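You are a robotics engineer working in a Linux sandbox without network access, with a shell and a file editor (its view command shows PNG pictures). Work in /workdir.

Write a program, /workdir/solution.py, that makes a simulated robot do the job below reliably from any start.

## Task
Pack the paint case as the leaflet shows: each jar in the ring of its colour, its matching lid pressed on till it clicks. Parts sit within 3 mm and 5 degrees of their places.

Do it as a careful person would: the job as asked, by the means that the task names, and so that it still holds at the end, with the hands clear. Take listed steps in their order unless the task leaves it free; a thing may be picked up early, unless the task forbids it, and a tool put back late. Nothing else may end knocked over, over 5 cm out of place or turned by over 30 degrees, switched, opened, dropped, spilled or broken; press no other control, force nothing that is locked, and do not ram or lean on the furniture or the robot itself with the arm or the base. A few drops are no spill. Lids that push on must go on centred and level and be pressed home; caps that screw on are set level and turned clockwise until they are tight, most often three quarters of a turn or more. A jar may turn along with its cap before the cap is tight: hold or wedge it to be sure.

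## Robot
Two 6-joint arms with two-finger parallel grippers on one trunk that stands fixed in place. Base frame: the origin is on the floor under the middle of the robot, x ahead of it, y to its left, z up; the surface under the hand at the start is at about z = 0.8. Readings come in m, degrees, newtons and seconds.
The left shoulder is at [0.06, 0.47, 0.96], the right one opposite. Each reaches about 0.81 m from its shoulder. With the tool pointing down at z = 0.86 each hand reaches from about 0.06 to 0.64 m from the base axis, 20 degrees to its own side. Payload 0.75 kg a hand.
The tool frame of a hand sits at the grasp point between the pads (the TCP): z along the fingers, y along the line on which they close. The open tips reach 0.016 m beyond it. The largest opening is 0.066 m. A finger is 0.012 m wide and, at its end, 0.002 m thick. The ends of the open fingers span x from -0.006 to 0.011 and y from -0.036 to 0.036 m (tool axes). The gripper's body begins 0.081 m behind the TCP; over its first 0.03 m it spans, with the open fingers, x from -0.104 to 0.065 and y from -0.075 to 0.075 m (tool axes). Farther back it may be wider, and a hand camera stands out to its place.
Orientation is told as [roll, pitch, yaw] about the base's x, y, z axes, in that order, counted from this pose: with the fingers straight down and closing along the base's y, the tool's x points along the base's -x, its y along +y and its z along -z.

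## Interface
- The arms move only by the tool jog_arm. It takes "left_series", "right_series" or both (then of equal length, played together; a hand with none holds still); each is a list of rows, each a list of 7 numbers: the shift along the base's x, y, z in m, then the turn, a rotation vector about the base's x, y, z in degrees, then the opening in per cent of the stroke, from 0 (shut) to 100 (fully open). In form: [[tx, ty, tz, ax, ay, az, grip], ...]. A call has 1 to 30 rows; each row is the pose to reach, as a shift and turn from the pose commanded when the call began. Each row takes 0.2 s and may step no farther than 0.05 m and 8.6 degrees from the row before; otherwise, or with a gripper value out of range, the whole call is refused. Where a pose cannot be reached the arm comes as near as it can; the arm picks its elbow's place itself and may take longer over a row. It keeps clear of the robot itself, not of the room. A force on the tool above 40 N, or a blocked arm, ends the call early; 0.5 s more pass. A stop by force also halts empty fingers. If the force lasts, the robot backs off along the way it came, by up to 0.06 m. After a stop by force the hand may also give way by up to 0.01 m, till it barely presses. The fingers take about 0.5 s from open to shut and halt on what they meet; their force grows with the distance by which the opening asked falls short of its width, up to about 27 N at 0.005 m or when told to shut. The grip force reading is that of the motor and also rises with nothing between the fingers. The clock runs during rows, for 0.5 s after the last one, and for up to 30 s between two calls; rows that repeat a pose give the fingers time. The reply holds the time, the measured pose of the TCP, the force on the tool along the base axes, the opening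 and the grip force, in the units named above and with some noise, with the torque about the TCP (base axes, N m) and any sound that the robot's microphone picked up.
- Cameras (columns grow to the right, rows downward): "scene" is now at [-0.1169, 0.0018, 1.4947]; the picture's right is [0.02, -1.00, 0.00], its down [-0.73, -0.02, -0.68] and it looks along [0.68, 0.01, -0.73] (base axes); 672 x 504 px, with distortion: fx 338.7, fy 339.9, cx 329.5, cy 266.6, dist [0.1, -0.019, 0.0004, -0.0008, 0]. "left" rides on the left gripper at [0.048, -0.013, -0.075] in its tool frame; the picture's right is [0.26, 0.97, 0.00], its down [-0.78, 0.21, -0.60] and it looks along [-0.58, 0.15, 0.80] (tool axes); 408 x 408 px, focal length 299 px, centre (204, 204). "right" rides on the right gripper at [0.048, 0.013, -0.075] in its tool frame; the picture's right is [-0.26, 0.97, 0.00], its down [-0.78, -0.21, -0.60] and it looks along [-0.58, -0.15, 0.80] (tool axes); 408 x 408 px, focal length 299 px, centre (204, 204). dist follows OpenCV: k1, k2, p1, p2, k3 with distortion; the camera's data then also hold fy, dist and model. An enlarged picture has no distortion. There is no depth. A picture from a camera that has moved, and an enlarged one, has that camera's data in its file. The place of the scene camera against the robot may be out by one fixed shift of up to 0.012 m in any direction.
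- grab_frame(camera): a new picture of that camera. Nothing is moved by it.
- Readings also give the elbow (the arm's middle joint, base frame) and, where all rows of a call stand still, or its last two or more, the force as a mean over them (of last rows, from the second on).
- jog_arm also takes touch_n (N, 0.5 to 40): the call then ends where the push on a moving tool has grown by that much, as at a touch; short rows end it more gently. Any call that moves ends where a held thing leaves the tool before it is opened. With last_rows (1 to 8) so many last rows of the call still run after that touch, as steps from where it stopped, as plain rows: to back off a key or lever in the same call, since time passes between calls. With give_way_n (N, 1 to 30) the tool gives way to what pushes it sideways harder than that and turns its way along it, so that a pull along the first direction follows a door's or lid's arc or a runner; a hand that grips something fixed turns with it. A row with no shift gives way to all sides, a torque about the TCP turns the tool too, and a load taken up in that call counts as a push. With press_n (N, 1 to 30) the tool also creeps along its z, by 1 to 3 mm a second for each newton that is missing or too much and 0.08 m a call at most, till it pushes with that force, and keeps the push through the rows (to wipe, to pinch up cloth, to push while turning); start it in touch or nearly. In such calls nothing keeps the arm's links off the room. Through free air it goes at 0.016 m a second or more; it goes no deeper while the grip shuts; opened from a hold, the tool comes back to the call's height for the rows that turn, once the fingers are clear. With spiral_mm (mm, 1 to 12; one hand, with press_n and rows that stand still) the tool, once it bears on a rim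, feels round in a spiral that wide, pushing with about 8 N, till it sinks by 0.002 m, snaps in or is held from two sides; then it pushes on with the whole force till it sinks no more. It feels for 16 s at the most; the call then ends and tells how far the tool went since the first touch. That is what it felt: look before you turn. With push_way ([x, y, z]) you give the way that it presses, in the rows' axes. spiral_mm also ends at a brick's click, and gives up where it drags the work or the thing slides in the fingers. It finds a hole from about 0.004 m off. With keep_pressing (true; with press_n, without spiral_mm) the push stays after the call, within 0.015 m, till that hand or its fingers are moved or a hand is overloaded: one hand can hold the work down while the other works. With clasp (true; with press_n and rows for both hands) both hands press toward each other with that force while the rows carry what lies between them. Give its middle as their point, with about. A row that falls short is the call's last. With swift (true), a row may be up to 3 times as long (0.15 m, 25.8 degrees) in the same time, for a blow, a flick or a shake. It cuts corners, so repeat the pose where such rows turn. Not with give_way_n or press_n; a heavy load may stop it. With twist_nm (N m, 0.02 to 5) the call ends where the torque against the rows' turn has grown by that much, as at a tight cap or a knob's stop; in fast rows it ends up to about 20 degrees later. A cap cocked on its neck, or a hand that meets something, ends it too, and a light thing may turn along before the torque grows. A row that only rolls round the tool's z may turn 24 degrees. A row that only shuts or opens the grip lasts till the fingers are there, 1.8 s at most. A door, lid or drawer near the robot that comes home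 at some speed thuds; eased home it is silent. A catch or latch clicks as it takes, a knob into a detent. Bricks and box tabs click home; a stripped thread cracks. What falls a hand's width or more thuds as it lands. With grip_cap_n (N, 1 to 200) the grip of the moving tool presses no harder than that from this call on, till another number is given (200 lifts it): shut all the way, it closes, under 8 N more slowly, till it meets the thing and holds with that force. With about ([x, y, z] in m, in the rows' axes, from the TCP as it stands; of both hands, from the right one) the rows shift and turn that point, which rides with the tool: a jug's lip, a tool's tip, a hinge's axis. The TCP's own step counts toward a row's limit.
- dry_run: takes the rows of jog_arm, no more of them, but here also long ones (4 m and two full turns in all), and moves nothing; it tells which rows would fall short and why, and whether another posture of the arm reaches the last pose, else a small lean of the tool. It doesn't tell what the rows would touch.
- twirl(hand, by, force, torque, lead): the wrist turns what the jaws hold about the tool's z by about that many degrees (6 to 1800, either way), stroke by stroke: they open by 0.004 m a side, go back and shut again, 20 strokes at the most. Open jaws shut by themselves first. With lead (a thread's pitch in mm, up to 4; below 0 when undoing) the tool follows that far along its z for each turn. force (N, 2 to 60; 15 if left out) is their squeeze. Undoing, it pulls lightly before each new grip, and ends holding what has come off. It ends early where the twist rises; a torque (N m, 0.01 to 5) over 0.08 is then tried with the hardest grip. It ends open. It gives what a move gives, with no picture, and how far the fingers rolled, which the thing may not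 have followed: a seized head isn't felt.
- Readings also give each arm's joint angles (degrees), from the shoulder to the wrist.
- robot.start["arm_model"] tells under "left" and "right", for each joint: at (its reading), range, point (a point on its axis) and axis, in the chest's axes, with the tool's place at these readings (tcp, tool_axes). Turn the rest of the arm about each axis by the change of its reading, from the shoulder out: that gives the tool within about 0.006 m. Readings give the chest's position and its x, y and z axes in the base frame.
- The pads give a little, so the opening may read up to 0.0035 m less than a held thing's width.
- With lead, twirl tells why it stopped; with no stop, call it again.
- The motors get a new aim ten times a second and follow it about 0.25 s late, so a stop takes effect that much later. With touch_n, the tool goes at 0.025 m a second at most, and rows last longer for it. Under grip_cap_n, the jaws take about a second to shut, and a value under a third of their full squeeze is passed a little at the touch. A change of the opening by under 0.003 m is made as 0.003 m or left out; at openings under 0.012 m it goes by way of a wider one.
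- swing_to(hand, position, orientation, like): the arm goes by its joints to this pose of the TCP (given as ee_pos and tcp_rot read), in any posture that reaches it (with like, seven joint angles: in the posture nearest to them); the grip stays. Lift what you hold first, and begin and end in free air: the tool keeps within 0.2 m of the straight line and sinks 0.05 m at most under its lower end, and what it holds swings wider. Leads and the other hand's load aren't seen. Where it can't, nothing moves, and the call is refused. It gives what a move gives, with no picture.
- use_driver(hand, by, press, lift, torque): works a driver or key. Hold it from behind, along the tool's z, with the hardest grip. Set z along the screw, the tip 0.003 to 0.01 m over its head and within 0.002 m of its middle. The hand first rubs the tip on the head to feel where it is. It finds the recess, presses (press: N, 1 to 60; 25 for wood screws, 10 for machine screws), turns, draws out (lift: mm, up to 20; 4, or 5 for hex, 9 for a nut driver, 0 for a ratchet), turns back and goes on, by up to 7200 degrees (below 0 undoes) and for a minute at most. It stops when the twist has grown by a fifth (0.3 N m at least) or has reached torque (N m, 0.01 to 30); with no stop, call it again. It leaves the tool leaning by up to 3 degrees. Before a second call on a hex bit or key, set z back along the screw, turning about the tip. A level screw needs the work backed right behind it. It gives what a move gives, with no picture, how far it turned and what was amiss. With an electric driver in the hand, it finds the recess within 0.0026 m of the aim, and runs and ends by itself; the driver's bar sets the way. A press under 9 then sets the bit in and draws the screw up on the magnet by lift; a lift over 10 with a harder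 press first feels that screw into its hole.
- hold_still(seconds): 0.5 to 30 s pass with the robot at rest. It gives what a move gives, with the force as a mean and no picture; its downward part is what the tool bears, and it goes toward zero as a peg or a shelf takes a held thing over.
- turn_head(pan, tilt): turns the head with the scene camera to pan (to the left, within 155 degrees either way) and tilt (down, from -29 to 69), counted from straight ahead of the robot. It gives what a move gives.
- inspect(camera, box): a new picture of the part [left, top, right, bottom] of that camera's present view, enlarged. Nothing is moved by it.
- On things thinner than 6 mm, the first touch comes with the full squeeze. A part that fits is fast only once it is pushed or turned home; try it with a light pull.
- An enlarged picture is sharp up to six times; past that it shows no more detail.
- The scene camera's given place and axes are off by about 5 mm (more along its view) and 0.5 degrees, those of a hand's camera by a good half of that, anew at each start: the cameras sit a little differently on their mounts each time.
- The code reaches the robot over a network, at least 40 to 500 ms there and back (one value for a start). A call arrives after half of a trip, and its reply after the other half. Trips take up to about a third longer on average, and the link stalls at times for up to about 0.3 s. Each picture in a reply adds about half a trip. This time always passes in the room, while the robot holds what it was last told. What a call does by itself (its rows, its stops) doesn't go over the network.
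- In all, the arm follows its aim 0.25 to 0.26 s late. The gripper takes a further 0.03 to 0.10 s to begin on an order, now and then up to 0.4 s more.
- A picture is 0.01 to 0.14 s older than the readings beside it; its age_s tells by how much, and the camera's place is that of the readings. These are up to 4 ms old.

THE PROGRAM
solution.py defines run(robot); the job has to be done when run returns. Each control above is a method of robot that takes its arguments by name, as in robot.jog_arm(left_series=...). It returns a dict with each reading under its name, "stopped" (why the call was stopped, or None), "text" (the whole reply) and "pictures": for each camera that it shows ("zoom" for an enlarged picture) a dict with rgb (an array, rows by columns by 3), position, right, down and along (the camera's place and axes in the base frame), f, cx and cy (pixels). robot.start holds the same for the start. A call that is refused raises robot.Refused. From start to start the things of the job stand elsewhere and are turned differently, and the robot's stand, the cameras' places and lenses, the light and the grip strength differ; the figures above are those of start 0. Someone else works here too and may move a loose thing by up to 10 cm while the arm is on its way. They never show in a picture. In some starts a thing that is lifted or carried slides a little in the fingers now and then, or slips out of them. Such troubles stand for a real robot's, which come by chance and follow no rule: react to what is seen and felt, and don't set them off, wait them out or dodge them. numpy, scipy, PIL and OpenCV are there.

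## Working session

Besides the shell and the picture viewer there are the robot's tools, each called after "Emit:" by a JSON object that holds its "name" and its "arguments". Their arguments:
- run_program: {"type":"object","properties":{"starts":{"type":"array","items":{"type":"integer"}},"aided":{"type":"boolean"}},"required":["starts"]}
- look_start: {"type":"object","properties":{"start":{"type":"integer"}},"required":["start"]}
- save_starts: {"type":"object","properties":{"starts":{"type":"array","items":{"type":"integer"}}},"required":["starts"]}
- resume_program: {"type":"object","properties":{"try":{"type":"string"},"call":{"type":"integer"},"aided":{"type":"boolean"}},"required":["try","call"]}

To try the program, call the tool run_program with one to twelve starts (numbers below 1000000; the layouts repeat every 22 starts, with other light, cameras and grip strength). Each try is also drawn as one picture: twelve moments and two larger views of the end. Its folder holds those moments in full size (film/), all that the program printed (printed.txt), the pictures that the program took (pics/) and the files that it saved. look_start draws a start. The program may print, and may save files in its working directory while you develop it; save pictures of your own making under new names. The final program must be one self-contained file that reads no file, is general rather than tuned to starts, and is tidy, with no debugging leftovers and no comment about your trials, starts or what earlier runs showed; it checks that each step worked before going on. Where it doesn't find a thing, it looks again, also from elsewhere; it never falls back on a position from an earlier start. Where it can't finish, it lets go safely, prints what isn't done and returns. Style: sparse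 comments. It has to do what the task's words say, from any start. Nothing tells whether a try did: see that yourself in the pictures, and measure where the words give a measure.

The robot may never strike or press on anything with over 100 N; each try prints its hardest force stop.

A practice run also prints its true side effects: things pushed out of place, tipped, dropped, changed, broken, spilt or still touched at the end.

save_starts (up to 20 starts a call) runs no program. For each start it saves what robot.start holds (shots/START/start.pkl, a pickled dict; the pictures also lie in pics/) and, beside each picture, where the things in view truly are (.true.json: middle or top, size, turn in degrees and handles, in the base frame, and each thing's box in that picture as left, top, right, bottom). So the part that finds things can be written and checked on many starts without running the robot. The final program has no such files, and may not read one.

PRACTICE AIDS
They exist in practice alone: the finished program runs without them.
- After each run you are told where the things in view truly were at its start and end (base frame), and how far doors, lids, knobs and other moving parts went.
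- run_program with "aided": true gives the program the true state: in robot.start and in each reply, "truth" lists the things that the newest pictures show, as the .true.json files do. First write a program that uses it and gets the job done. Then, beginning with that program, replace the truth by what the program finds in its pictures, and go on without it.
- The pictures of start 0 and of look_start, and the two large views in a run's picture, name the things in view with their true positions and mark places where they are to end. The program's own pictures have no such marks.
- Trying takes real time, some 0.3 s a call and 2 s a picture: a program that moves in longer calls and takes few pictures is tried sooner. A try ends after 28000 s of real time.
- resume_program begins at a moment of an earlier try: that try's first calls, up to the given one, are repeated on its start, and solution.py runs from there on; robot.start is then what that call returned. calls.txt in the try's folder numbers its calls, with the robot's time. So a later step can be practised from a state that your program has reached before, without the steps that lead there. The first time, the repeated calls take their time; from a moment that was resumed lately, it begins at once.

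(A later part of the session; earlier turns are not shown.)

View /tmp/m.jpg

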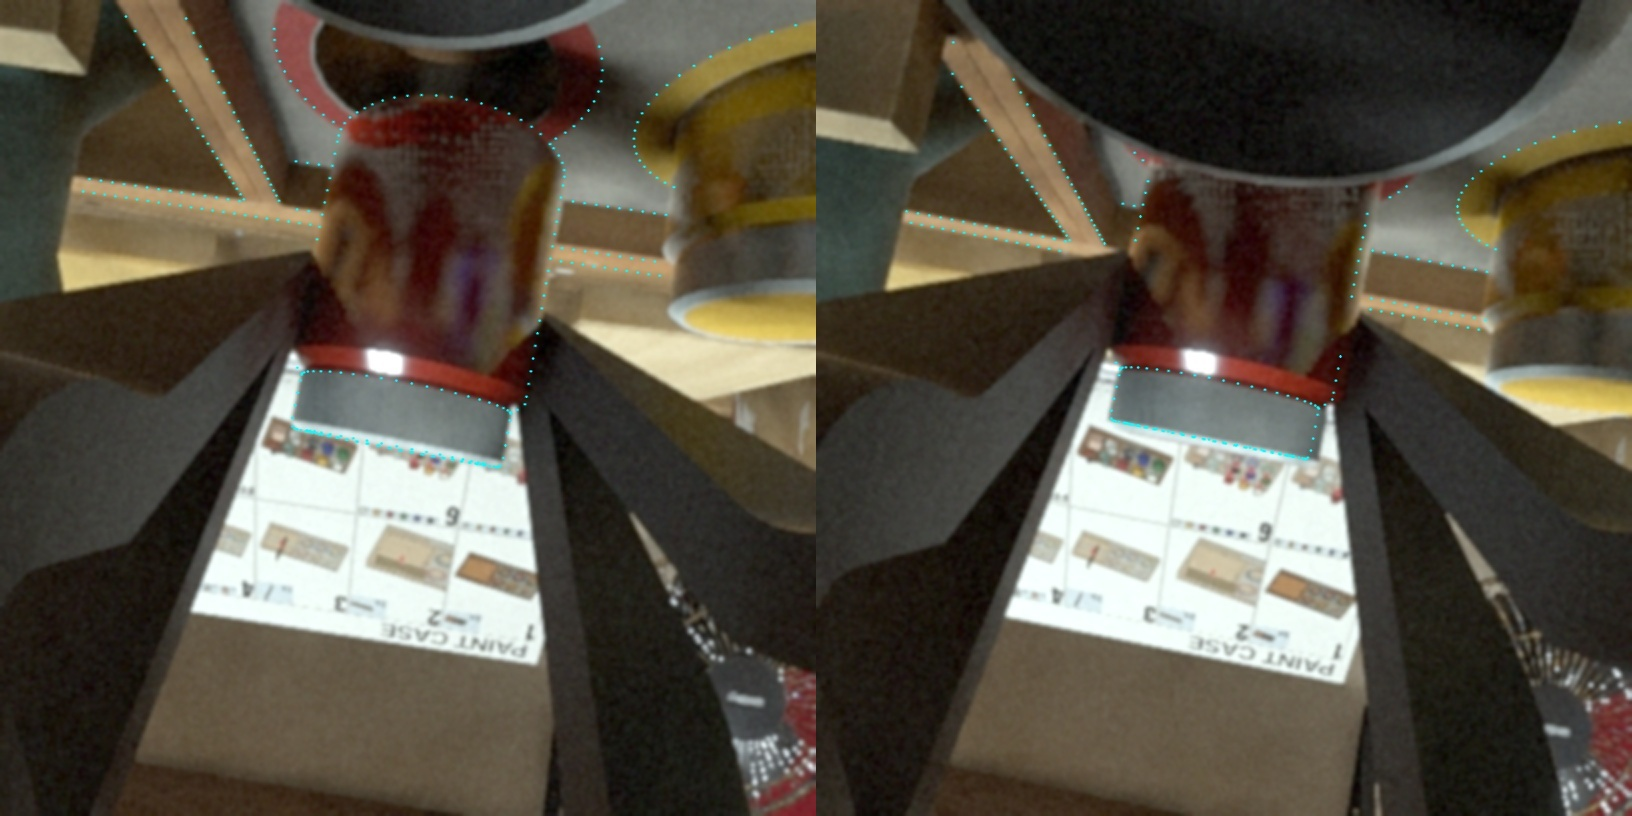

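```bash
cd /workdir && wc -l src/*.py && cat src/j_job.py
```

```text
  123 src/a_geom.py
  168 src/b_shapes.py
  158 src/c_models.py
  251 src/d_vision.py
   86 src/e_belief.py
  163 src/f_arm.py
   92 src/g_find.py
  133 src/h_plan.py
  303 src/i_cell.py
  541 src/j_job.py
 2018 total


# ---------------------------------------------------------------- the job

STEPS = [['pale divider'], ['dark divider'], ['muller'], ['bottle'], ['cup'], ['soap'],
         [c + ' jar' for c in RINGS], [c + ' lid' for c in RINGS]]
LID_SEAT = 37
# Heights above its place at which a part can catch on the way down, in mm.
CATCHES = {'pale divider': [RIM - FLOOR], 'dark divider': [40, RIM - FLOOR, 20], 'tool': [40],
           'jar': [INSERT - FLOOR], 'lid': [46 - LID_SEAT]}


class Lost(Trouble):
    """A thing is not where it was believed to be."""


class Aim:
    """Where to try next to get a thing in, given where it has caught so far."""
    GRID = np.mgrid[-16:17, -16:17].reshape(2, -1).T * .25 * MM

    def __init__(self, place, play):
        self.place, self.play, self.drift = place, play, np.zeros(2)
        away = np.hypot(*self.GRID.T) / MM
        self.odds = np.exp(-away ** 2) + .15 * np.exp(-(away / 2.5) ** 2)

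    def at(self, height):
        return shifted(self.place(), np.r_[self.GRID[self.odds.argmax()] - self.drift, height])

    def missed(self, B):
        miss = (B - self.place())[:2, 3]
        self.drift = np.clip(self.drift + .3 * (miss - self.GRID[self.odds.argmax()]), -MM, MM)
        self.odds *= 1 - .8 * np.exp(-((self.GRID - miss) ** 2).sum(1) / self.play ** 2)


class Packer(Cell):
    def __init__(self, robot):
        super().__init__(robot)
        self.route, self.origin, self.outlook, self.closed = None, None, 0, set()
        self.mishaps = Trouble, robot.Refused

    def jar_of(self, thing):
        return [self.things[thing.name.replace('lid', 'jar')]] if thing.kind == 'lid' else []

    def mate(self, thing):
        """The part in the case that a thing has to fit onto, if any."""
        mates = [self.things['pale divider']] if thing.name == 'dark divider' else self.jar_of(thing)
        return [t for t in mates if t.holder is self.case]

    def goal(self, thing):
        """Where a thing belongs. It goes by its mate, once that stands in the case."""
        word = thing.name.split()[0]
        xy = (CROSSING, 0) if thing.kind == 'divider' else BAYS.get(word) or RINGS[word]
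        place = np.r_[xy, FLOOR + LID_SEAT * (thing.kind == 'lid')] * MM
        for mate in self.mate(thing):
            off = carry(mate.value, UP * mate.shape.hi[2] * .9)[:2] - place[:2]
            place[:2] += np.clip(off, -1.2 * MM, 1.2 * MM) if thing.kind == 'lid' else np.clip(.7 * off, -.6 * MM, .6 * MM)
        return self.case.pose @ pose(rz(np.pi / 2 * (word == 'dark')), place)

    def misfit(self, thing):
        """How far a thing is from its place: sideways, upward and in angle."""
        E = inv(self.goal(thing)) @ thing.pose
        shift = carry(E, thing.shape.middle) - thing.shape.middle
        yaw = wrap(heading(E[:, 0]) * thing.turns) / max(thing.turns, 1)
        return np.hypot(*shift[:2]), shift[2], np.hypot(tilt(E), yaw)

    def placed(self, thing):
        if not thing.known or thing.holder in self.arms:
            return False
        aside, above, askew = self.misfit(thing)
        if thing.kind == 'lid':
            return aside < 3 * MM and above < 6 * MM and askew < 9 * DEG
        return aside < 2.4 * MM and above < (3 if thing.kind == 'divider' else 5) * MM and askew < 4 * DEG

    def done(self, thing):
        if thing.kind == 'lid':
            return thing in self.closed
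        return self.placed(thing) or any(thing in self.jar_of(lid) for lid in self.closed)

    # ------------------------------------------------------------ looking

    def begin(self):
        for arm in self.arms:
            self.calibrate(self.picture([self.robot.start['pictures'][arm.name]], arm))
            self.park(arm)
        for tilt_down in (50, 56, 44):
            self.aim_head(0, tilt_down)
            if self.find_case(pic := self.panorama()):
                break
        else:
            raise Trouble('the case was not found')
        self.take_stock(self.balance(pic))
        for arm in self.arms:
            self.get_bearings(arm)
        for thing in self.things.values():
            if thing.grips and (not thing.known or self.doubtful(thing)):
                self.attempt(self.seek, thing)

    def aim_head(self, pan, tilt_down):
        self.robot.turn_head(pan=pan, tilt=tilt_down)
        self.overview = self.robot.grab_frame(camera='scene')['pictures']['scene']
        self.head.reset(camera_pose(self.overview), spread(8 * MM, .4 * DEG))

    def get_bearings(self, arm):
        """Learns the errors of an arm from views of the case."""
        sightings = 0
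        for yaw in (15, 65, 40, -10, 90):
            point = carry(self.case.pose, np.array([-40 + 20 * arm.side, 0, INSERT]) * MM)
            pic = self.view(arm, point, arm.side * yaw * DEG)
            sightings += bool(self.observe(pic, self.case)[0])
            if sightings == 2:
                self.balance(pic)
                return self.park(arm)
        raise Trouble(f'the {arm.name} camera does not show the case')

    def lose(self, thing):
        """Forgets where a thing is; if it was near its place, it may well be in it."""
        near = gap(thing.pose, self.goal(thing))[0] < .08
        thing.forget()
        thing.hints = [self.goal(thing)] * int(near)

    def doubtful(self, thing):
        return not thing.checked and (tilt(thing.pose) > 6 * DEG or thing.last is not None)

    def seek(self, thing):
        """Looks for a thing with the hands' cameras: where it seems to be, where it was, and along the table."""
        if thing.known:
            thing.hints, thing.holder, thing.known = [thing.pose] + thing.hints, None, False
        stray, spots = self.straying(thing), []
        along = [self.case.pose @ pose(None, (u, v, 0)) for u in (-.27, .25, -.42, .38, 0) for v in (-.06, .07)]
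        likely = [B[:2, 3] for B in thing.hints] + ([] if thing.last is None else [thing.last])
        for xy in likely + [B[:2, 3] for B in sorted(along, key=stray)]:
            if all(np.linalg.norm(xy - other) > 50 * MM for other in spots):
                spots.append(xy)
        for xy in spots[:1] + spots:
            arm = self.arms[int(xy[1] < 0)]
            self.park(self.other(arm))
            self.outlook = (self.outlook + 50) % 110
            if self.search(self.view(arm, np.r_[xy, TABLE + .02], arm.side * (self.outlook - 30) * DEG), thing):
                return
        thing.refuted += [B[:2, 3] for B in thing.hints[:1]]
        raise Lost(f'the {thing.name} was not found')

    def look(self, arm, thing, scene=True):
        """Checks the case and a thing in or over it, with the hand's camera and from above."""
        things = [self.case] + [mate for mate in self.mate(thing) if thing.holder is arm] + [thing]
        self.case.loosen([.2 * MM, .2 * MM, 0], [0, 0, .05 * DEG])
        if thing.holder is arm:
            thing.fade(1, self.slip(thing) * .1 ** 2)
        verdicts = [self.observe(self.hand_picture(arm), *things)]
        if scene or not all(verdicts[0]):
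            verdicts.append(self.observe(self.scene_picture(thing.pose[:3, 3], .11), *things))
        if not any(v[0] for v in verdicts):
            raise Lost('the case is not where it was')
        if not any(v[-1] for v in verdicts):
            if thing.holder is not arm:
                self.lose(thing)
            raise Lost(f'the {thing.name} is not to be seen')

    # ------------------------------------------------------------ taking

    def plan(self, thing):
        terrain = self.terrain(thing, *self.jar_of(thing))
        stops = [(self.goal(thing), 0)]
        route = Route(self.arms, thing, stops, terrain)
        held = thing.holder in self.arms
        if (route.next_stop(thing.holder) if held else route.start())[0] > RELAY + 1:
            if not held:
                self.map = self.panorama()
            route = Route(self.arms, thing, stops + self.spare_spots(thing, terrain, tilt(thing.pose) > 40 * DEG), terrain)
        return route

    def spare_spots(self, thing, terrain, lying):
        """Poses on free wood in which a thing can be set down for a while, each with its cost."""
        if thing.kind == 'divider':
            return []
        reach = thing.shape.hi[0] + (12 if lying else 8) * MM
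        u, v = np.mgrid[-.5:.51:.02, -.135:.1:.015].reshape(2, -1)
        outside = (abs(u) > .17 + reach) | (abs(v) > .085 + reach)
        rim = reach * np.array([rz(a)[0] for a in np.arange(12) * np.pi / 6])
        free = [(self.roughness(X[:2], reach + 6 * MM) + 2 * (terrain.far[terrain.cell(X + rim)] > 0).mean(), X[:2])
                for X in carry(self.case.pose, np.c_[u, v, 0 * u][outside])
                if not terrain.wide[terrain.cell(X + rim)].any()]
        spots = []
        for rough, xy in sorted(free, key=lambda f: f[0]):
            if rough < 1 and all(np.linalg.norm(xy - other) > 45 * MM for _, other in spots):
                spots.append((rough, xy))
        turns = [rz(heading(self.case.pose[:, 0]) + k * np.pi / 6) for k in range(3 if thing.turns else 1)]
        turns += [rz(k * np.pi / 4) @ ry(np.pi / 2) for k in range(8 * lying)]
        return [(resting(thing.shape, R, xy, TABLE), RELAY + rough) for rough, xy in spots[:30] for R in turns]

    def sight_for_grasp(self, arm, thing, number):
        """Sees a thing with the hand's camera and gives the tool's pose for a grasp of it."""
        pic = self.hand_picture(arm)
        near = [t for t in self.known(thing) if t.grips and not t.holder and gap(t.pose, thing.pose)[0] < .075]
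        thing.loosen(1 * MM, 1 * DEG)
        if not self.observe(pic, thing, *near)[0]:
            thing.forget(refuted=not thing.checked)
            raise Lost(f'the {thing.name} is not where it was')
        B = thing.pose
        if tilt(B) < 6 * DEG:
            middle = pose(None, thing.shape.middle)
            thing.value = thing.value @ middle @ pose(aligning(UP, B[2, :3])) @ inv(middle)
        costs, tools = rate(arm, thing, thing.pose, TAKE, self.terrain(thing, *self.jar_of(thing)))
        turns = np.array([gap(T, arm.pose)[1] for T in tools[number]])
        spin = np.argmin(costs[number] + 3 * turns)
        if costs[number, spin] > NEVER or turns[spin] > 45 * DEG:
            raise Trouble(f'the {thing.name} has to be taken in another way')
        return tools[number, spin]

    def fetch(self, thing):
        self.route = self.plan(thing)
        cost, arm, number = self.route.start()
        grasp = thing.grips[number]
        note(self, 'fetch', thing, arm, cost, grasp)
        if cost > 2 * CROWDED and not thing.checked:
            return self.seek(thing)
        if cost > BLOCKED:
            thing.forget(refuted=True)
            raise Lost(f'the {thing.name} is out of reach')
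        self.park(self.other(arm))
        costs, tools = rate(arm, thing, thing.pose, TAKE, self.route.terrain)
        arm.grip = min(grasp.width + 2 * TAKE, OPEN)
        self.hover(arm, backed(tools[number, costs[number].argmin()], 60 * MM))
        arm.straight(backed(self.sight_for_grasp(arm, thing, number), 28 * MM))
        T = self.sight_for_grasp(arm, thing, number)
        for short in (18, 6):
            arm.straight(backed(T, short * MM), 5 * MM)
        arm.straight(T, 2 * MM, free=False)
        note(self, 'grasp', thing, arm, T)
        arm.squeeze(grasp.width - 10 * MM)
        if abs(arm.width + 1.2 * MM - grasp.width) > 3 * MM:
            arm.squeeze(grasp.width + 2 * TAKE)
            thing.loosen(3 * MM, 5 * DEG)
            raise Trouble(f'the fingers did not close well on the {thing.name}')
        self.origin = T @ inv(grasp.tool)
        overhung = not thing.holder and self.route.terrain.far[self.route.terrain.cell(T[:3, 3])] > TABLE + .098
        thing.put(self.origin, spread(1 * MM, 1.2 * DEG), arm)
        arm.load, arm.hold, thing.handled = thing, arm.width, True
        arm.anchor(arm.slack)
        arm.straight(raised(backed(arm.pose, 30 * MM), 15 * MM) if overhung else raised(arm.pose, 45 * MM), 5 * MM)
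        self.check_hold(arm)
        thing.fade(1, self.slip(thing) * .3 ** 2)
        self.observe(self.hand_picture(arm), thing)

    def check_hold(self, arm):
        thing = arm.load
        if arm.width < arm.hold - min(6 * MM, arm.hold * .6):
            arm.load = None
            self.lose(thing)
            raise Lost(f'the {thing.name} has slipped from the fingers')

    # ------------------------------------------------------------ putting

    def deliver(self, arm):
        thing = arm.load
        cost, stop, spin = self.route.next_stop(arm)
        if cost > NEVER or stop == 0 and cost > RELAY + 2:
            self.route = self.plan(thing)
            cost, stop, spin = self.route.next_stop(arm)
        note(self, 'deliver', thing, arm, cost, stop)
        if cost > NEVER:
            self.set_down(arm, self.origin)
            raise Trouble(f'the {thing.name} has to be taken in another way')
        if stop == 0:
            self.insert(arm, lambda: self.goal(thing) @ spin)
        else:
            self.set_down(arm, self.route.stops[stop][0] @ spin)

    def carry_to(self, arm, B, step=2.5 * MM, free=False):
        """Moves the held thing straight to a pose; returns how far above that it stays."""
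        arm.straight(B @ inv(arm.load.value), step, free)
        self.check_hold(arm)
        return arm.load.pose[2, 3] - B[2, 3]

    def arrive(self, arm, B):
        arm.follow(arm.run_up(B @ inv(arm.load.value), -UP, 8 * MM))
        self.check_hold(arm)

    def set_down(self, arm, B):
        thing = arm.load
        self.travel(arm, raised(B, 30 * MM) @ inv(thing.value))
        self.check_hold(arm)
        self.observe(self.hand_picture(arm), self.case, thing)
        self.observe(self.scene_picture(thing.pose[:3, 3], .11), thing)
        self.arrive(arm, raised(B, 15 * MM))
        self.sink(arm, lambda: B, BOARD + 4 * MM)
        self.release(arm, None)
        if not self.observe(self.hand_picture(arm), thing)[0]:
            thing.forget()
            raise Lost(f'the {thing.name} has not stayed where it was set down')

    def insert(self, arm, place):
        thing = arm.load
        aim = Aim(place, (.9 if thing.kind == 'divider' else 1.3) * MM)
        catches = np.array(CATCHES.get(thing.name) or CATCHES[thing.kind]) * MM
        self.travel(arm, aim.at(catches[0] + 14 * MM) @ inv(thing.value))
        self.check_hold(arm)
        self.look(arm, thing)
        arm.clicked = False
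        for attempt in range(16):
            self.arrive(arm, aim.at(catches[0] + 4 * MM))
            if thing.kind == 'divider' or attempt % 2 == 0:
                self.look(arm, thing)
            if self.enter(arm, aim, catches):
                break
            self.carry_to(arm, raised(thing.pose, catches[0] + 6 * MM - self.misfit(thing)[1]), 4 * MM)
        else:
            raise Trouble(f'the {thing.name} does not go in')
        if thing.kind == 'lid':
            self.press(arm, 11, lambda: self.misfit(thing)[1])
        elif thing.kind == 'tool':
            self.centre(arm, place)
        else:
            self.sink(arm, place)
        self.release(arm, self.case)
        if thing.kind == 'lid':
            thing.put(raised(place(), 1.5 * MM), spread([.7 * MM, .7 * MM, 1.5 * MM], 2 * DEG), self.case)
            self.closed.update([thing] * arm.clicked)
        self.look(arm, thing, scene=False)
        note(self, 'placed', thing, arm)

    def enter(self, arm, aim, catches):
        """Lowers the held thing gently past each edge on which it can catch; tells if it got by them all."""
        thing = arm.load
        self.arrive(arm, aim.at(catches[0] + 3 * MM))
        note(self, 'ready', thing, arm)
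        for number, catch in enumerate(catches):
            for again in range(6 if number == 2 else 1):
                if again or self.misfit(thing)[1] > catch + 7 * MM:
                    self.carry_to(arm, aim.at(catch + 3 * MM), free=True)
                stuck = self.carry_to(arm, aim.at(catch - 3.5 * MM)) > 2 * MM
                note(self, 'peck', thing, arm, catch, stuck)
                if not stuck or arm.clicked:
                    break
                aim.missed(thing.pose)
            else:
                return False
            if thing.kind == 'divider' and catch < 30 * MM:
                thing.fade(1, self.slip(thing) * .2 ** 2)
                self.look(arm, thing)
                ends = carry(thing.pose, np.outer([-1, 1], [thing.shape.hi[0], 0, 0]))[:, 2] - aim.at(catch)[2, 3]
                note(self, 'ends', thing, arm, ends)
                if ends.max() > -1 * MM:
                    return False
        return True

    def sink(self, arm, place, doubt=4 * MM):
        """Lowers the held thing until it stands on ground that is no more than doubt above its place."""
        thing = arm.load
        target = height = thing.pose[2, 3] - place()[2, 3]
        while True:
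            target = max(target - 14 * MM, doubt - MM) if target > doubt + MM else target - 3 * MM
            lag, before = self.carry_to(arm, raised(place(), target)), height
            height = target + lag
            if height < doubt and lag > 1.2 * MM and (height < 1.5 * MM or before - height < .8 * MM) or height < -5 * MM:
                break
            if lag > 10 * MM:
                raise Trouble(f'the {thing.name} is caught on the way down')
            if thing.kind == 'tool' and height > doubt + 3 * MM and before - height > 3 * MM:
                arm.anchor(arm.slack)
                target = height
        note(self, 'sunk', thing, arm)

    def centre(self, arm, place):
        """Sets a tool down until it stands in the middle of its compartment."""
        thing, drift = arm.load, np.zeros(3)
        for tolerance in np.array([1, 1.1, 1.2, 1.4, 1.6, np.inf]) * MM:
            self.sink(arm, lambda: shifted(place(), -drift))
            if self.misfit(thing)[0] < tolerance:
                return
            drift[:2] += .4 * (thing.pose - place())[:2, 3]
            for height in (5, 4):
                self.carry_to(arm, shifted(raised(place(), height * MM), -drift), free=True)

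    def press(self, arm, most, above):
        """Pushes a lid straight down, harder and harder until it clicks, and eases off again."""
        start, lead, relaxed = arm.pose, np.zeros(6), arm.give(1)
        for force in range(3, most + 1, 4):
            if arm.clicked or above() < -3.5 * MM:
                break
            upright = arm.solve(raised(start, arm.pose[2, 3] - start[2, 3]))[0]
            lead += .6 * (upright - arm.q)
            aim = upright + lead + arm.give(force)
            reply = arm.jog([(arm.aim + aim) / 2, aim])
            note(self, 'press', arm.load, arm, force, above(), start, reply)
            if reply['stopped']:
                return
        aim = arm.q + relaxed
        arm.jog([arm.aim + (aim - arm.aim) * k / 3 for k in (1, 2, 3)])
        arm.slack = relaxed

    def press_home(self, lid):
        """Presses a lid that lies on its jar with the shut fingertips."""
        top = carry(lid.pose, UP * lid.shape.hi[2])
        turns = [pointing(yaw, lean) for yaw in np.arange(24) * np.pi / 12 for lean in np.arange(5) * 11 * DEG]
        tools = np.array([pose(R, top - R @ FINGERTIP) for R in turns])
        terrain = self.terrain(lid, *self.jar_of(lid))
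        costs = np.array([ease(arm, tools, 0, terrain, TABLE) for arm in self.arms])
        a, k = np.unravel_index(costs.argmin(), costs.shape)
        arm, R = self.arms[a], turns[k]
        self.park(self.other(arm))
        arm.grip = 0
        self.hover(arm, raised(tools[k], 25 * MM))
        self.look(arm, lid)
        T = pose(R, carry(lid.pose, UP * lid.shape.hi[2]) - R @ FINGERTIP)
        for _ in range(2):
            arm.follow(arm.run_up(raised(T, 5 * MM), -UP, 8 * MM))
        arm.clicked = False
        arm.straight(raised(T, -1 * MM), 2 * MM, free=False)
        self.press(arm, 39, lambda: arm.pose[2, 3] - T[2, 3] + 4 * MM)
        if arm.clicked:
            self.closed.add(lid)
        arm.straight(raised(arm.pose, 30 * MM), 6 * MM)
        lid.loosen(1 * MM, 2 * DEG)
        self.look(arm, lid)
        note(self, 'pressed', lid, arm)

    def release(self, arm, holder):
        thing = arm.load
        thing.put(thing.pose, spread(1 * MM, 1.5 * DEG), holder)
        arm.load, thing.checked = None, True
        arm.squeeze(arm.width + 2 * LET_GO + 1.5 * MM)
        arm.anchor(arm.slack)
        arm.straight(raised(backed(arm.pose, 20 * MM), 30 * MM), 6 * MM)

    # ------------------------------------------------------------ the whole

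    def attempt(self, step, *arguments):
        """Takes a step. If it goes wrong, gets the hands clear, looks at the table if need be, and gives False."""
        try:
            step(*arguments)
            return True
        except self.mishaps as trouble:
            print(trouble)
            lost = isinstance(trouble, Lost)
        for arm in self.arms:
            try:
                if arm.pose[2, 3] < TABLE + .12:
                    arm.anchor(0 * arm.slack)
                    arm.straight(raised(arm.pose, 50 * MM), 6 * MM)
                if arm.load:
                    self.check_hold(arm)
            except self.mishaps:
                lost = True
        try:
            if lost:
                self.take_stock(self.panorama())
        except self.mishaps as trouble:
            print(trouble)
        return False

    def advance(self, thing):
        if not self.case.known:
            self.take_stock(self.panorama())
        elif thing.holder in self.arms:
            self.deliver(thing.holder)
        elif not thing.known or self.doubtful(thing):
            self.seek(thing)
        elif self.placed(thing):
            self.press_home(thing)
        else:
            self.fetch(thing)

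    def pack(self, thing):
        troubles = 0
        for _ in range(24):
            if self.done(thing) or troubles > 6:
                break
            troubles += (not self.attempt(self.advance, thing)) * (1 if thing.known else 2)
        for _ in range(3):
            if thing.holder in self.arms:
                self.attempt(self.set_down, thing.holder, self.origin)

    def easiest(self, things):
        """Of things that may go in any order: one with room around it, far places first."""
        def rank(thing):
            if not thing.known:
                return 2, 0
            route = Route(self.arms, thing, [(self.goal(thing), 0)], self.terrain(thing, *self.jar_of(thing)))
            picks = min(rate(arm, thing, thing.pose, TAKE, route.terrain)[0].min() for arm in self.arms)
            return int(picks > CROWDED or tilt(thing.pose) > 40 * DEG), -route.held.min()
        return min(things, key=rank) if len(things) > 1 else things[0]

    def pack_all(self):
        for step in STEPS:
            things = [self.things[name] for name in step]
            things = [t for t in things if all(self.done(jar) for jar in self.jar_of(t))]
            while things := [t for t in things if not self.done(t)]:
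                thing = self.easiest(things)
                self.pack(thing)
                things.remove(thing)
                if thing.holder in self.arms or thing.kind == 'divider' and not self.done(thing):
                    return
            if step == ['soap']:
                self.attempt(self.review)
                for thing in self.things.values():
                    if thing.kind == 'tool' and thing.holder is self.case:
                        self.pack(thing)

    def review(self):
        """Looks over all that is in the case, from above and with a hand's camera."""
        for arm in self.arms:
            self.park(arm)
        packed = [t for t in self.known() if t.holder is self.case and not any(t in self.jar_of(c) for c in self.closed)]
        for thing in packed:
            thing.loosen(.6 * MM, .6 * DEG)
        self.case.loosen([1 * MM, 1 * MM, 0], [0, 0, .3 * DEG])
        verdicts = [self.observe(self.scene_picture(raised(self.case.pose, .03)[:3, 3], .19), self.case, *packed)]
        for arm, u in zip(self.arms, (-62, CROSSING)):
            point = carry(self.case.pose, np.array([u, 0, RIM]) * MM)
            if any(gap(t.pose, pose(None, point))[0] < .08 for t in packed):
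                verdicts.append(self.observe(self.view(arm, point, arm.side * 30 * DEG), self.case, *packed))
                self.park(arm)
        for thing, *seen in list(zip([self.case] + packed, *verdicts))[1:]:
            note(self, 'review', thing, arm)
            if False in seen and True not in seen:
                self.closed.discard(thing)
                self.lose(thing)

    def undone(self):
        return [name for step in STEPS for name in step if not self.done(self.things[name])]

    def work(self):
        self.begin()
        for _ in range(3):
            self.pack_all()
            if any(arm.load for arm in self.arms):
                break
            self.attempt(self.review)
            if not self.undone():
                break


def run(robot):
    packer = Packer(robot)
    for step in [packer.work] + [functools.partial(packer.park, arm) for arm in packer.arms]:
        try:
            step()
        except packer.mishaps as trouble:
            print(trouble)
    print('Not done: ' + ', '.join(packer.undone()) if packer.undone() else 'The case is packed.')
```

```bash
cd /workdir && cat src/i_cell.py
```

```text
# ---------------------------------------------------------------- looking and moving

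def grasps(*rows):
    return [Grasp(*row, lean) for row in rows for lean in LEANS]


def rest_doubt(T, shift):
    """How well the pose of a thing is known that has been seen resting, upright or not."""
    lean = (1.5 if tilt(T) < 5 * DEG else 9) * DEG
    A = adjoint(pose(T[:3, :3].T))
    return A @ spread([shift, shift, 4 * MM], [lean, lean, 5 * DEG]) @ A.T


class Cell:
    """The robot and what it knows of the table."""

    def __init__(self, robot):
        self.robot, self.belief = robot, Belief()
        self.arms = [Arm(robot, name, self.belief) for name in ('left', 'right')]
        self.head = Part(self.belief, np.eye(4), spread(8 * MM, .4 * DEG))
        self.gains = {camera: np.ones(3) for camera in [None] + self.arms}
        self.overview, self.map, self.things = None, None, {}
        self.case = self.add('case', case_shape())
        self.add('mill', mill_shape())
        self.add('rack', rack_shape())
        self.add('muller', muller_shape(), 0, grasps((0, 58, 28.4, 0)))
        self.add('bottle', bottle_shape(), 0, grasps((0, 76, 21.6, 0), (0, 40, 42.6, 1)))
        self.add('soap', soap_shape(), 4, grasps((0, 48, 42, 0), (0, 32, 42, .5)))
        self.add('cup', cup_shape(), 0, grasps((0, 48, 45.6, 0), (0, 32, 45, .5)))
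        for name, length, paint in (('dark divider', 141, 'walnut'), ('pale divider', 125, 'birch')):
            self.add(name, divider_shape(length, paint, paint == 'birch'), 2,
                     grasps((37.5 - length / 2, 28, 6, 0), (-18, 28, 6, .4), (25, 28, 6, .8)))
        colours = sorted(RINGS, key=lambda c: c in ('white', 'black'))
        for colour in colours:
            self.add(colour + ' jar', jar_shape(colour), 0, grasps((0, 27, 36, 0), (0, 31, 36, .3), (0, 13, 36, .6)))
        for colour in colours:
            self.add(colour + ' lid', lid_shape(colour), 0, grasps((0, 6.5, 38, 0), (0, 8, 38, .2), (0, 9.5, 38, .6)))

    def add(self, name, *details):
        self.things[name] = Thing(self.belief, name, *details)
        return self.things[name]

    def other(self, arm):
        return self.arms[arm is self.arms[0]]

    def known(self, but=None):
        return [t for t in self.things.values() if t.known and t is not but]

    def terrain(self, *but):
        standing = [t for t in self.things.values() if t.holder not in self.arms and t not in but]
        return Terrain([carry(B, t.shape.cloud) for t in standing for B in ([t.pose] if t.known else t.hints[:1])])

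    def eye(self, pic):
        return pic.arm.mount.after(pic.arm.frame()) if pic.arm else self.head.after(self.belief.origin())

    def picture(self, shots, arm=None):
        return Picture(shots, self.gains[arm], arm)

    def balance(self, pic):
        """Sets a camera's colour balance by the case's grey insert, and gives the picture anew."""
        T = inv(self.eye(pic)[0]) @ self.case.pose
        uv, paint, _ = self.sight(pic, self.case, T).skin(T, 9999)
        if (paint == PAINT['grey']).sum() > 40:
            self.gains[pic.arm] *= GREY / np.median(sample(pic.rgb, uv[paint == PAINT['grey']]), 0)
        return self.picture(pic.shots, pic.arm)

    def hand_picture(self, arm):
        arm.flex.loosen(.2 * MM, .03 * DEG)
        return self.picture([self.robot.grab_frame(camera=arm.name)['pictures'][arm.name]], arm)

    def pixel(self, X):
        """Where points lie in the scene camera's whole, distorted picture."""
        view, X = self.overview, carry(inv(self.head.value), np.atleast_2d(X))
        K = np.array([[view['f'], 0, view['cx']], [0, view.get('fy', view['f']), view['cy']], [0, 0, 1]])
        return cv2.projectPoints(X, np.zeros(3), np.zeros(3), K, np.array(view.get('dist', [0.0] * 5)))[0][:, 0]

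    def zoom(self, uv):
        size = np.array(self.overview['rgb'].shape[1::-1])
        half = size / 2 * np.clip((np.ptp(uv, axis=0) / size).max(), 1 / 6, 1)
        middle = np.clip((uv.min(0) + uv.max(0)) / 2, half, size - half)
        return self.robot.inspect(camera='scene', box=np.r_[middle - half, middle + half].tolist())['pictures']['zoom']

    def scene_picture(self, point, reach):
        around = reach * np.array([[.7, 0, 0], [-.7, 0, 0], [0, 1, 0], [0, -1, 0]])
        return self.picture([self.zoom(self.pixel(point + around))])

    def hands(self, pic):
        return [screen for arm in self.arms for screen in arm.screens(arm is pic.arm)]

    def sight(self, pic, thing, T):
        back = inv(self.eye(pic)[0])
        screens = [(shape, back @ S, slack) for shape, S, slack in self.hands(pic)]
        centre = carry(T, thing.shape.middle)
        for other in self.known(thing):
            S = back @ other.pose
            X = carry(S, other.shape.middle)
            aside = np.linalg.norm(X - centre * np.clip(X @ centre / (centre @ centre), 0, 1))
            if aside < thing.shape.radius + other.shape.radius:
                near = other is self.case or other.holder is thing or thing.holder is other.holder is self.case
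                screens.append((other.shape, S, .3 * MM if near else -.7 * MM))
        return Sight(pic, thing.shape, back[:3, 2], screens)

    def observe(self, pic, *things):
        """Refines things in a picture. For each: True if it is there, False if not, None if it is out of sight."""
        verdicts = []
        for thing in things:
            T, H, S = self.belief.relate(self.eye(pic), thing.frame())
            sight = self.sight(pic, thing, T)
            edges = sight.outline(T)[0]
            if len(edges) < 22 or edges[:, 11].sum() < 8:
                verdicts.append(None)
                continue
            d, info, share = sight.locate(T, S)
            odd = d @ np.linalg.solve(S, d) > 20
            covered = thing.holder is self.case and any(arm.load for arm in self.arms)
            if (share < .68 or odd) and not covered:
                slip = self.slip(thing)
                wide = sight.locate(T, S + slip)
                if wide[2] > share + (-.03 if odd else .12) and sight.painted(T @ twist(wide[0])) > .3:
                    thing.fade(1, slip)
                    S, (d, info, share) = S + slip, wide
            there = share > .7 or share > .3 and sight.painted(T @ twist(d)) > .28
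            if there:
                blur, depth = .12 * MM / thing.shape.radius, np.r_[inv(T)[:3, 3], 0, 0, 0]
                self.belief.learn(H, S, d, info, spread(.12 * MM, blur) + 3 * blur ** 2 * np.outer(depth, depth))
            trace(self, pic, thing, sight, T, d, S, share, there)
            verdicts.append(there)
        return verdicts

    def slip(self, thing):
        """How far a thing may have been shifted unnoticed and still be recognised."""
        if thing.holder in self.arms:
            A = adjoint(inv(thing.value) @ pose(None, PINCH))
            return A @ spread(np.array([3, .5, 4]) * MM, np.array([2, 9, 2]) * DEG) @ A.T
        return spread(4 * MM, 6 * DEG) if thing.grips else spread([5 * MM, 5 * MM, 0], [0, 0, 1.5 * DEG])

    def taken(self, pic, but):
        """At half size, the parts of a picture that show known things."""
        mask, back = np.zeros(pic.hsv[::2, ::2].shape[:2], np.float32), inv(self.eye(pic)[0])
        for other in self.known(but):
            X = carry(back @ other.pose, other.shape.cloud)
            if other.grips and X[:, 2].min() > .02:
                cv2.fillConvexPoly(mask, cv2.convexHull((pic.project(X) / 2).astype(np.int32)), 1)
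        return mask

    def search(self, pic, thing):
        """Looks for a thing all over a picture. What a hand's camera finds is checked in the view from above."""
        case, stray = self.case.pose, self.straying(thing)
        near, far = (-.14, .15) if thing.last is None else (-.21, .22)
        u, v = np.mgrid[-.63:.64:.07, near:far if thing.grips else .3:.07].reshape(2, -1)
        search = Search(pic, self.eye(pic)[0], thing.shape, self.taken(pic, thing), stray, self.ground)
        poses = search.candidates(carry(case, np.c_[u, v, 0 * u])[:, :2], *postures(thing, heading(case[:, 0])))
        found, poses, middle = [], poses + thing.hints, pose(None, thing.shape.middle)
        poses += [B @ middle @ pose(rx(np.pi)) @ inv(middle) for B in poses if thing.shape.round and tilt(B) > 75 * DEG]
        for B in poses:
            merit, _, B = self.judge(pic, thing, B)
            if pic.arm and merit > .2:
                second, weight, _ = self.judge(self.map, thing, B)
                merit = (merit + second) / (1 + weight)
            found.append((merit - .03 * tilt(B) ** .5 - .3 * self.clashes(thing, B) - stray(B), B))
        found.sort(key=lambda f: -f[0])
        trace_search(self, thing, found, pic)
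        if not pic.arm:
            thing.hints = [B for merit, B in found[:4] if merit > .2]
        for merit, B in found[:1]:
            if merit > (.42 if thing.grips else .25):
                thing.put(B, rest_doubt(B, 3 * MM), self.case if self.in_case(B[:2, 3]) else None)
                if not self.observe(pic, thing)[0]:
                    thing.holder, thing.known = None, False
                elif pic.arm:
                    self.observe(self.map, thing)
                thing.checked = bool(pic.arm)
        return thing.known

    def judge(self, pic, thing, B):
        """The merit of a pose for a thing in a picture, the most that its view allows, and that pose refined."""
        eye, shape = self.eye(pic)[0], thing.shape
        T = inv(eye) @ B
        sight = self.sight(pic, thing, T)
        if len(sight.outline(T)[0]) < 22:
            return 0, 0, B
        d, _, share = sight.locate(T, rest_doubt(B, 3 * MM if pic.arm else 2 * MM), np.inf)
        T = T @ twist(d)
        shown = len(sight.outline(T, 9999)[0]) / max(len(Sight(pic, shape, UP).outline(T, 9999)[0]), 1)
        most = pic.holds(pic.project(carry(T, shape.cloud))).mean() ** .5 * shown ** .35
        merit = most * share * sight.painted(T) ** .5 * (1 - .5 * shape.round * sight.spilt(T))
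        if thing.name == 'cup' and tilt(eye @ T) > 40 * DEG:
            merit *= 1 - .4 * sight.reversed(T)
        return merit, most, eye @ T

    def in_case(self, xy):
        return (abs(carry(inv(self.case.pose), np.r_[xy, TABLE])[:2]) < self.case.shape.hi[:2]).all()

    def ground(self, xy):
        if not self.in_case(xy):
            return TABLE + BOARD / 2
        return TABLE + (INSERT if carry(inv(self.case.pose), np.r_[xy, TABLE])[0] < 28 * MM else FLOOR) * MM

    def straying(self, thing):
        """How unlikely a place is for a thing: it is expected where it was, or else near its like."""
        like = [t.pose[:2, 3] for t in self.known(thing) if t.kind == thing.kind and not t.holder]
        near = [thing.last] if thing.last is not None else like if thing.grips else []
        reach = .06 if thing.kind == 'divider' else .15

        def stray(B):
            xy = B[:2, 3]
            away = min((ramp(np.linalg.norm(xy - other), reach, 3 * reach) for other in near), default=0)
            away += ramp(np.linalg.norm(xy - self.case.pose[:2, 3]), .58, .72)
            refuted = sum(np.linalg.norm(xy - other) < 15 * MM for other in thing.refuted)
            return .2 * away + .08 * min(refuted, 2) + self.in_case(xy) * (.08 if thing.handled else .3)
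        return stray

    def clashes(self, thing, B):
        X = carry(B, thing.shape.middle)
        return any((abs(carry(inv(t.pose), X) - t.shape.middle) < (t.shape.hi - t.shape.lo) / 2 - 3 * MM).all()
                   for t in self.known(thing) if t is not self.case)

    def panorama(self):
        """The whole table in one sharp picture."""
        for arm in self.arms:
            self.park(arm)
        width = self.overview['rgb'].shape[1]
        far, near = self.pixel([(.78, 0, TABLE + .05), (.2, 0, TABLE)])[:, 1]
        us, vs = np.linspace(18, width - 18, 5), np.linspace(far, near, 3)
        return self.picture([self.zoom(np.array([[us[i] - 4, vs[k] - 4], [us[i + 1] + 4, vs[k + 1] + 4]]))
                             for i in range(4) for k in range(2)])

    def find_case(self, pic):
        self.case.loosen([1 * MM, 1 * MM, 0], [0, 0, .3 * DEG])
        if not (self.case.known and self.observe(pic, self.case)[0]):
            self.case.put(find_rings(pic, self.eye(pic)[0]), spread([8 * MM, 8 * MM, .3 * MM], [.001, .001, .03]))
            self.case.known = bool(self.observe(pic, self.case)[0])
        return self.case.known

    def take_stock(self, pic):
        """Checks the known things in a picture of the table and looks for the others."""
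        self.map = pic
        if not self.find_case(pic):
            raise Trouble('the case is not to be seen')
        for thing in self.known(self.case):
            if not thing.holder and self.observe(pic, thing)[0] is False:
                thing.forget()
        for thing in 2 * list(self.things.values()):
            if not thing.known:
                self.search(pic, thing)

    def calibrate(self, pic):
        """Finds where a hand's camera sits from the open fingers in its picture."""
        arm = pic.arm
        T, H, S = self.belief.relate(self.eye(pic), arm.frame())
        sight = Sight(pic, finger_shape(arm.width), self.eye(pic)[0][2, :3])
        d, info, share = sight.locate(T, S, np.inf)
        if share > .4:
            self.belief.learn(H, S, d, info, spread(.3 * MM, .1 * DEG))

    def travel(self, arm, T):
        """Takes the hand over everything to a pose."""
        A, terrain = arm.pose, self.terrain()
        P = hand_points(max(arm.width, arm.grip))
        if arm.load:
            P = np.vstack([P, carry(arm.load.value, arm.load.shape.cloud[::3])])
        for rise in np.arange(0, .2, .015):
            z = min(A[2, 3], T[2, 3]) + rise
            A2, T2 = raised(A, max(z - A[2, 3], 0)), raised(T, max(z - T[2, 3], 0))
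            qa, qb = arm.solve(A2)[0], arm.solve(T2)[0]
            n = int(np.ceil(max(gap(A2, T2)[0] / .028, abs(qb - qa).max() / (6 * DEG)))) + 2
            s = np.arange(1, n + 1) / n
            across = [qa + (qb - qa) * k for k in s - .1 * np.sin(2 * np.pi * s)]
            X = np.array([carry(arm.at(q), P) for q in [qa] + across])
            if terrain.shortfall(X) < -14 * MM:
                break
        up = arm.line(A, A2, .02) if A2[2, 3] > A[2, 3] else []
        down = arm.line(T2, T, .015) if T2[2, 3] > T[2, 3] else []
        arm.follow(up + across + down)

    def hover(self, arm, T):
        """Takes the empty hand to a pose, or as far above it as is safe."""
        short = self.terrain().shortfall(carry(T, hand_points(arm.grip)))
        self.travel(arm, raised(T, max(short + 10 * MM, 0)))

    def view(self, arm, point, yaw):
        """A picture of a point by a hand's camera, if possible with the hand turned to yaw."""
        yaws = np.arange(-180, 180, 15) * DEG
        sight = carry(arm.mount.value, UP * .27)
        T = np.array([pose(R, point - R @ sight) for lean in (0, 12, 24) for R in (pointing(a, lean * DEG) for a in yaws)])
        self.hover(arm, T[np.argmin(strain(arm, T) + np.tile(wrap(yaws - yaw) ** 2, 3))])
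        return self.hand_picture(arm)

    def roughness(self, xy, radius):
        """How little a spot looked like bare, level wood in the last picture of the table, from 0 to 1."""
        offsets = np.mgrid[-1:1:21j, -1:1:21j].reshape(2, -1).T
        P = xy + offsets[np.hypot(*offsets.T) <= 1] * radius
        uv = self.map.project(carry(inv(self.head.value), np.c_[P, np.full(len(P), TABLE + BOARD / 2)]))
        hsv = self.map.colour(uv)
        dark, bright = np.percentile(hsv[:, 2], [3, 97])
        return max(ramp(dark / (bright + 1e-6), .82, .62), ramp(likeness(hsv, PAINT['wood']).mean(), .9, .7))

    def park(self, arm):
        home = pose(pointing(0), (.3, -.5 * arm.side, 1.12))
        if gap(arm.pose, home)[0] > .05:
            self.travel(arm, home)
```

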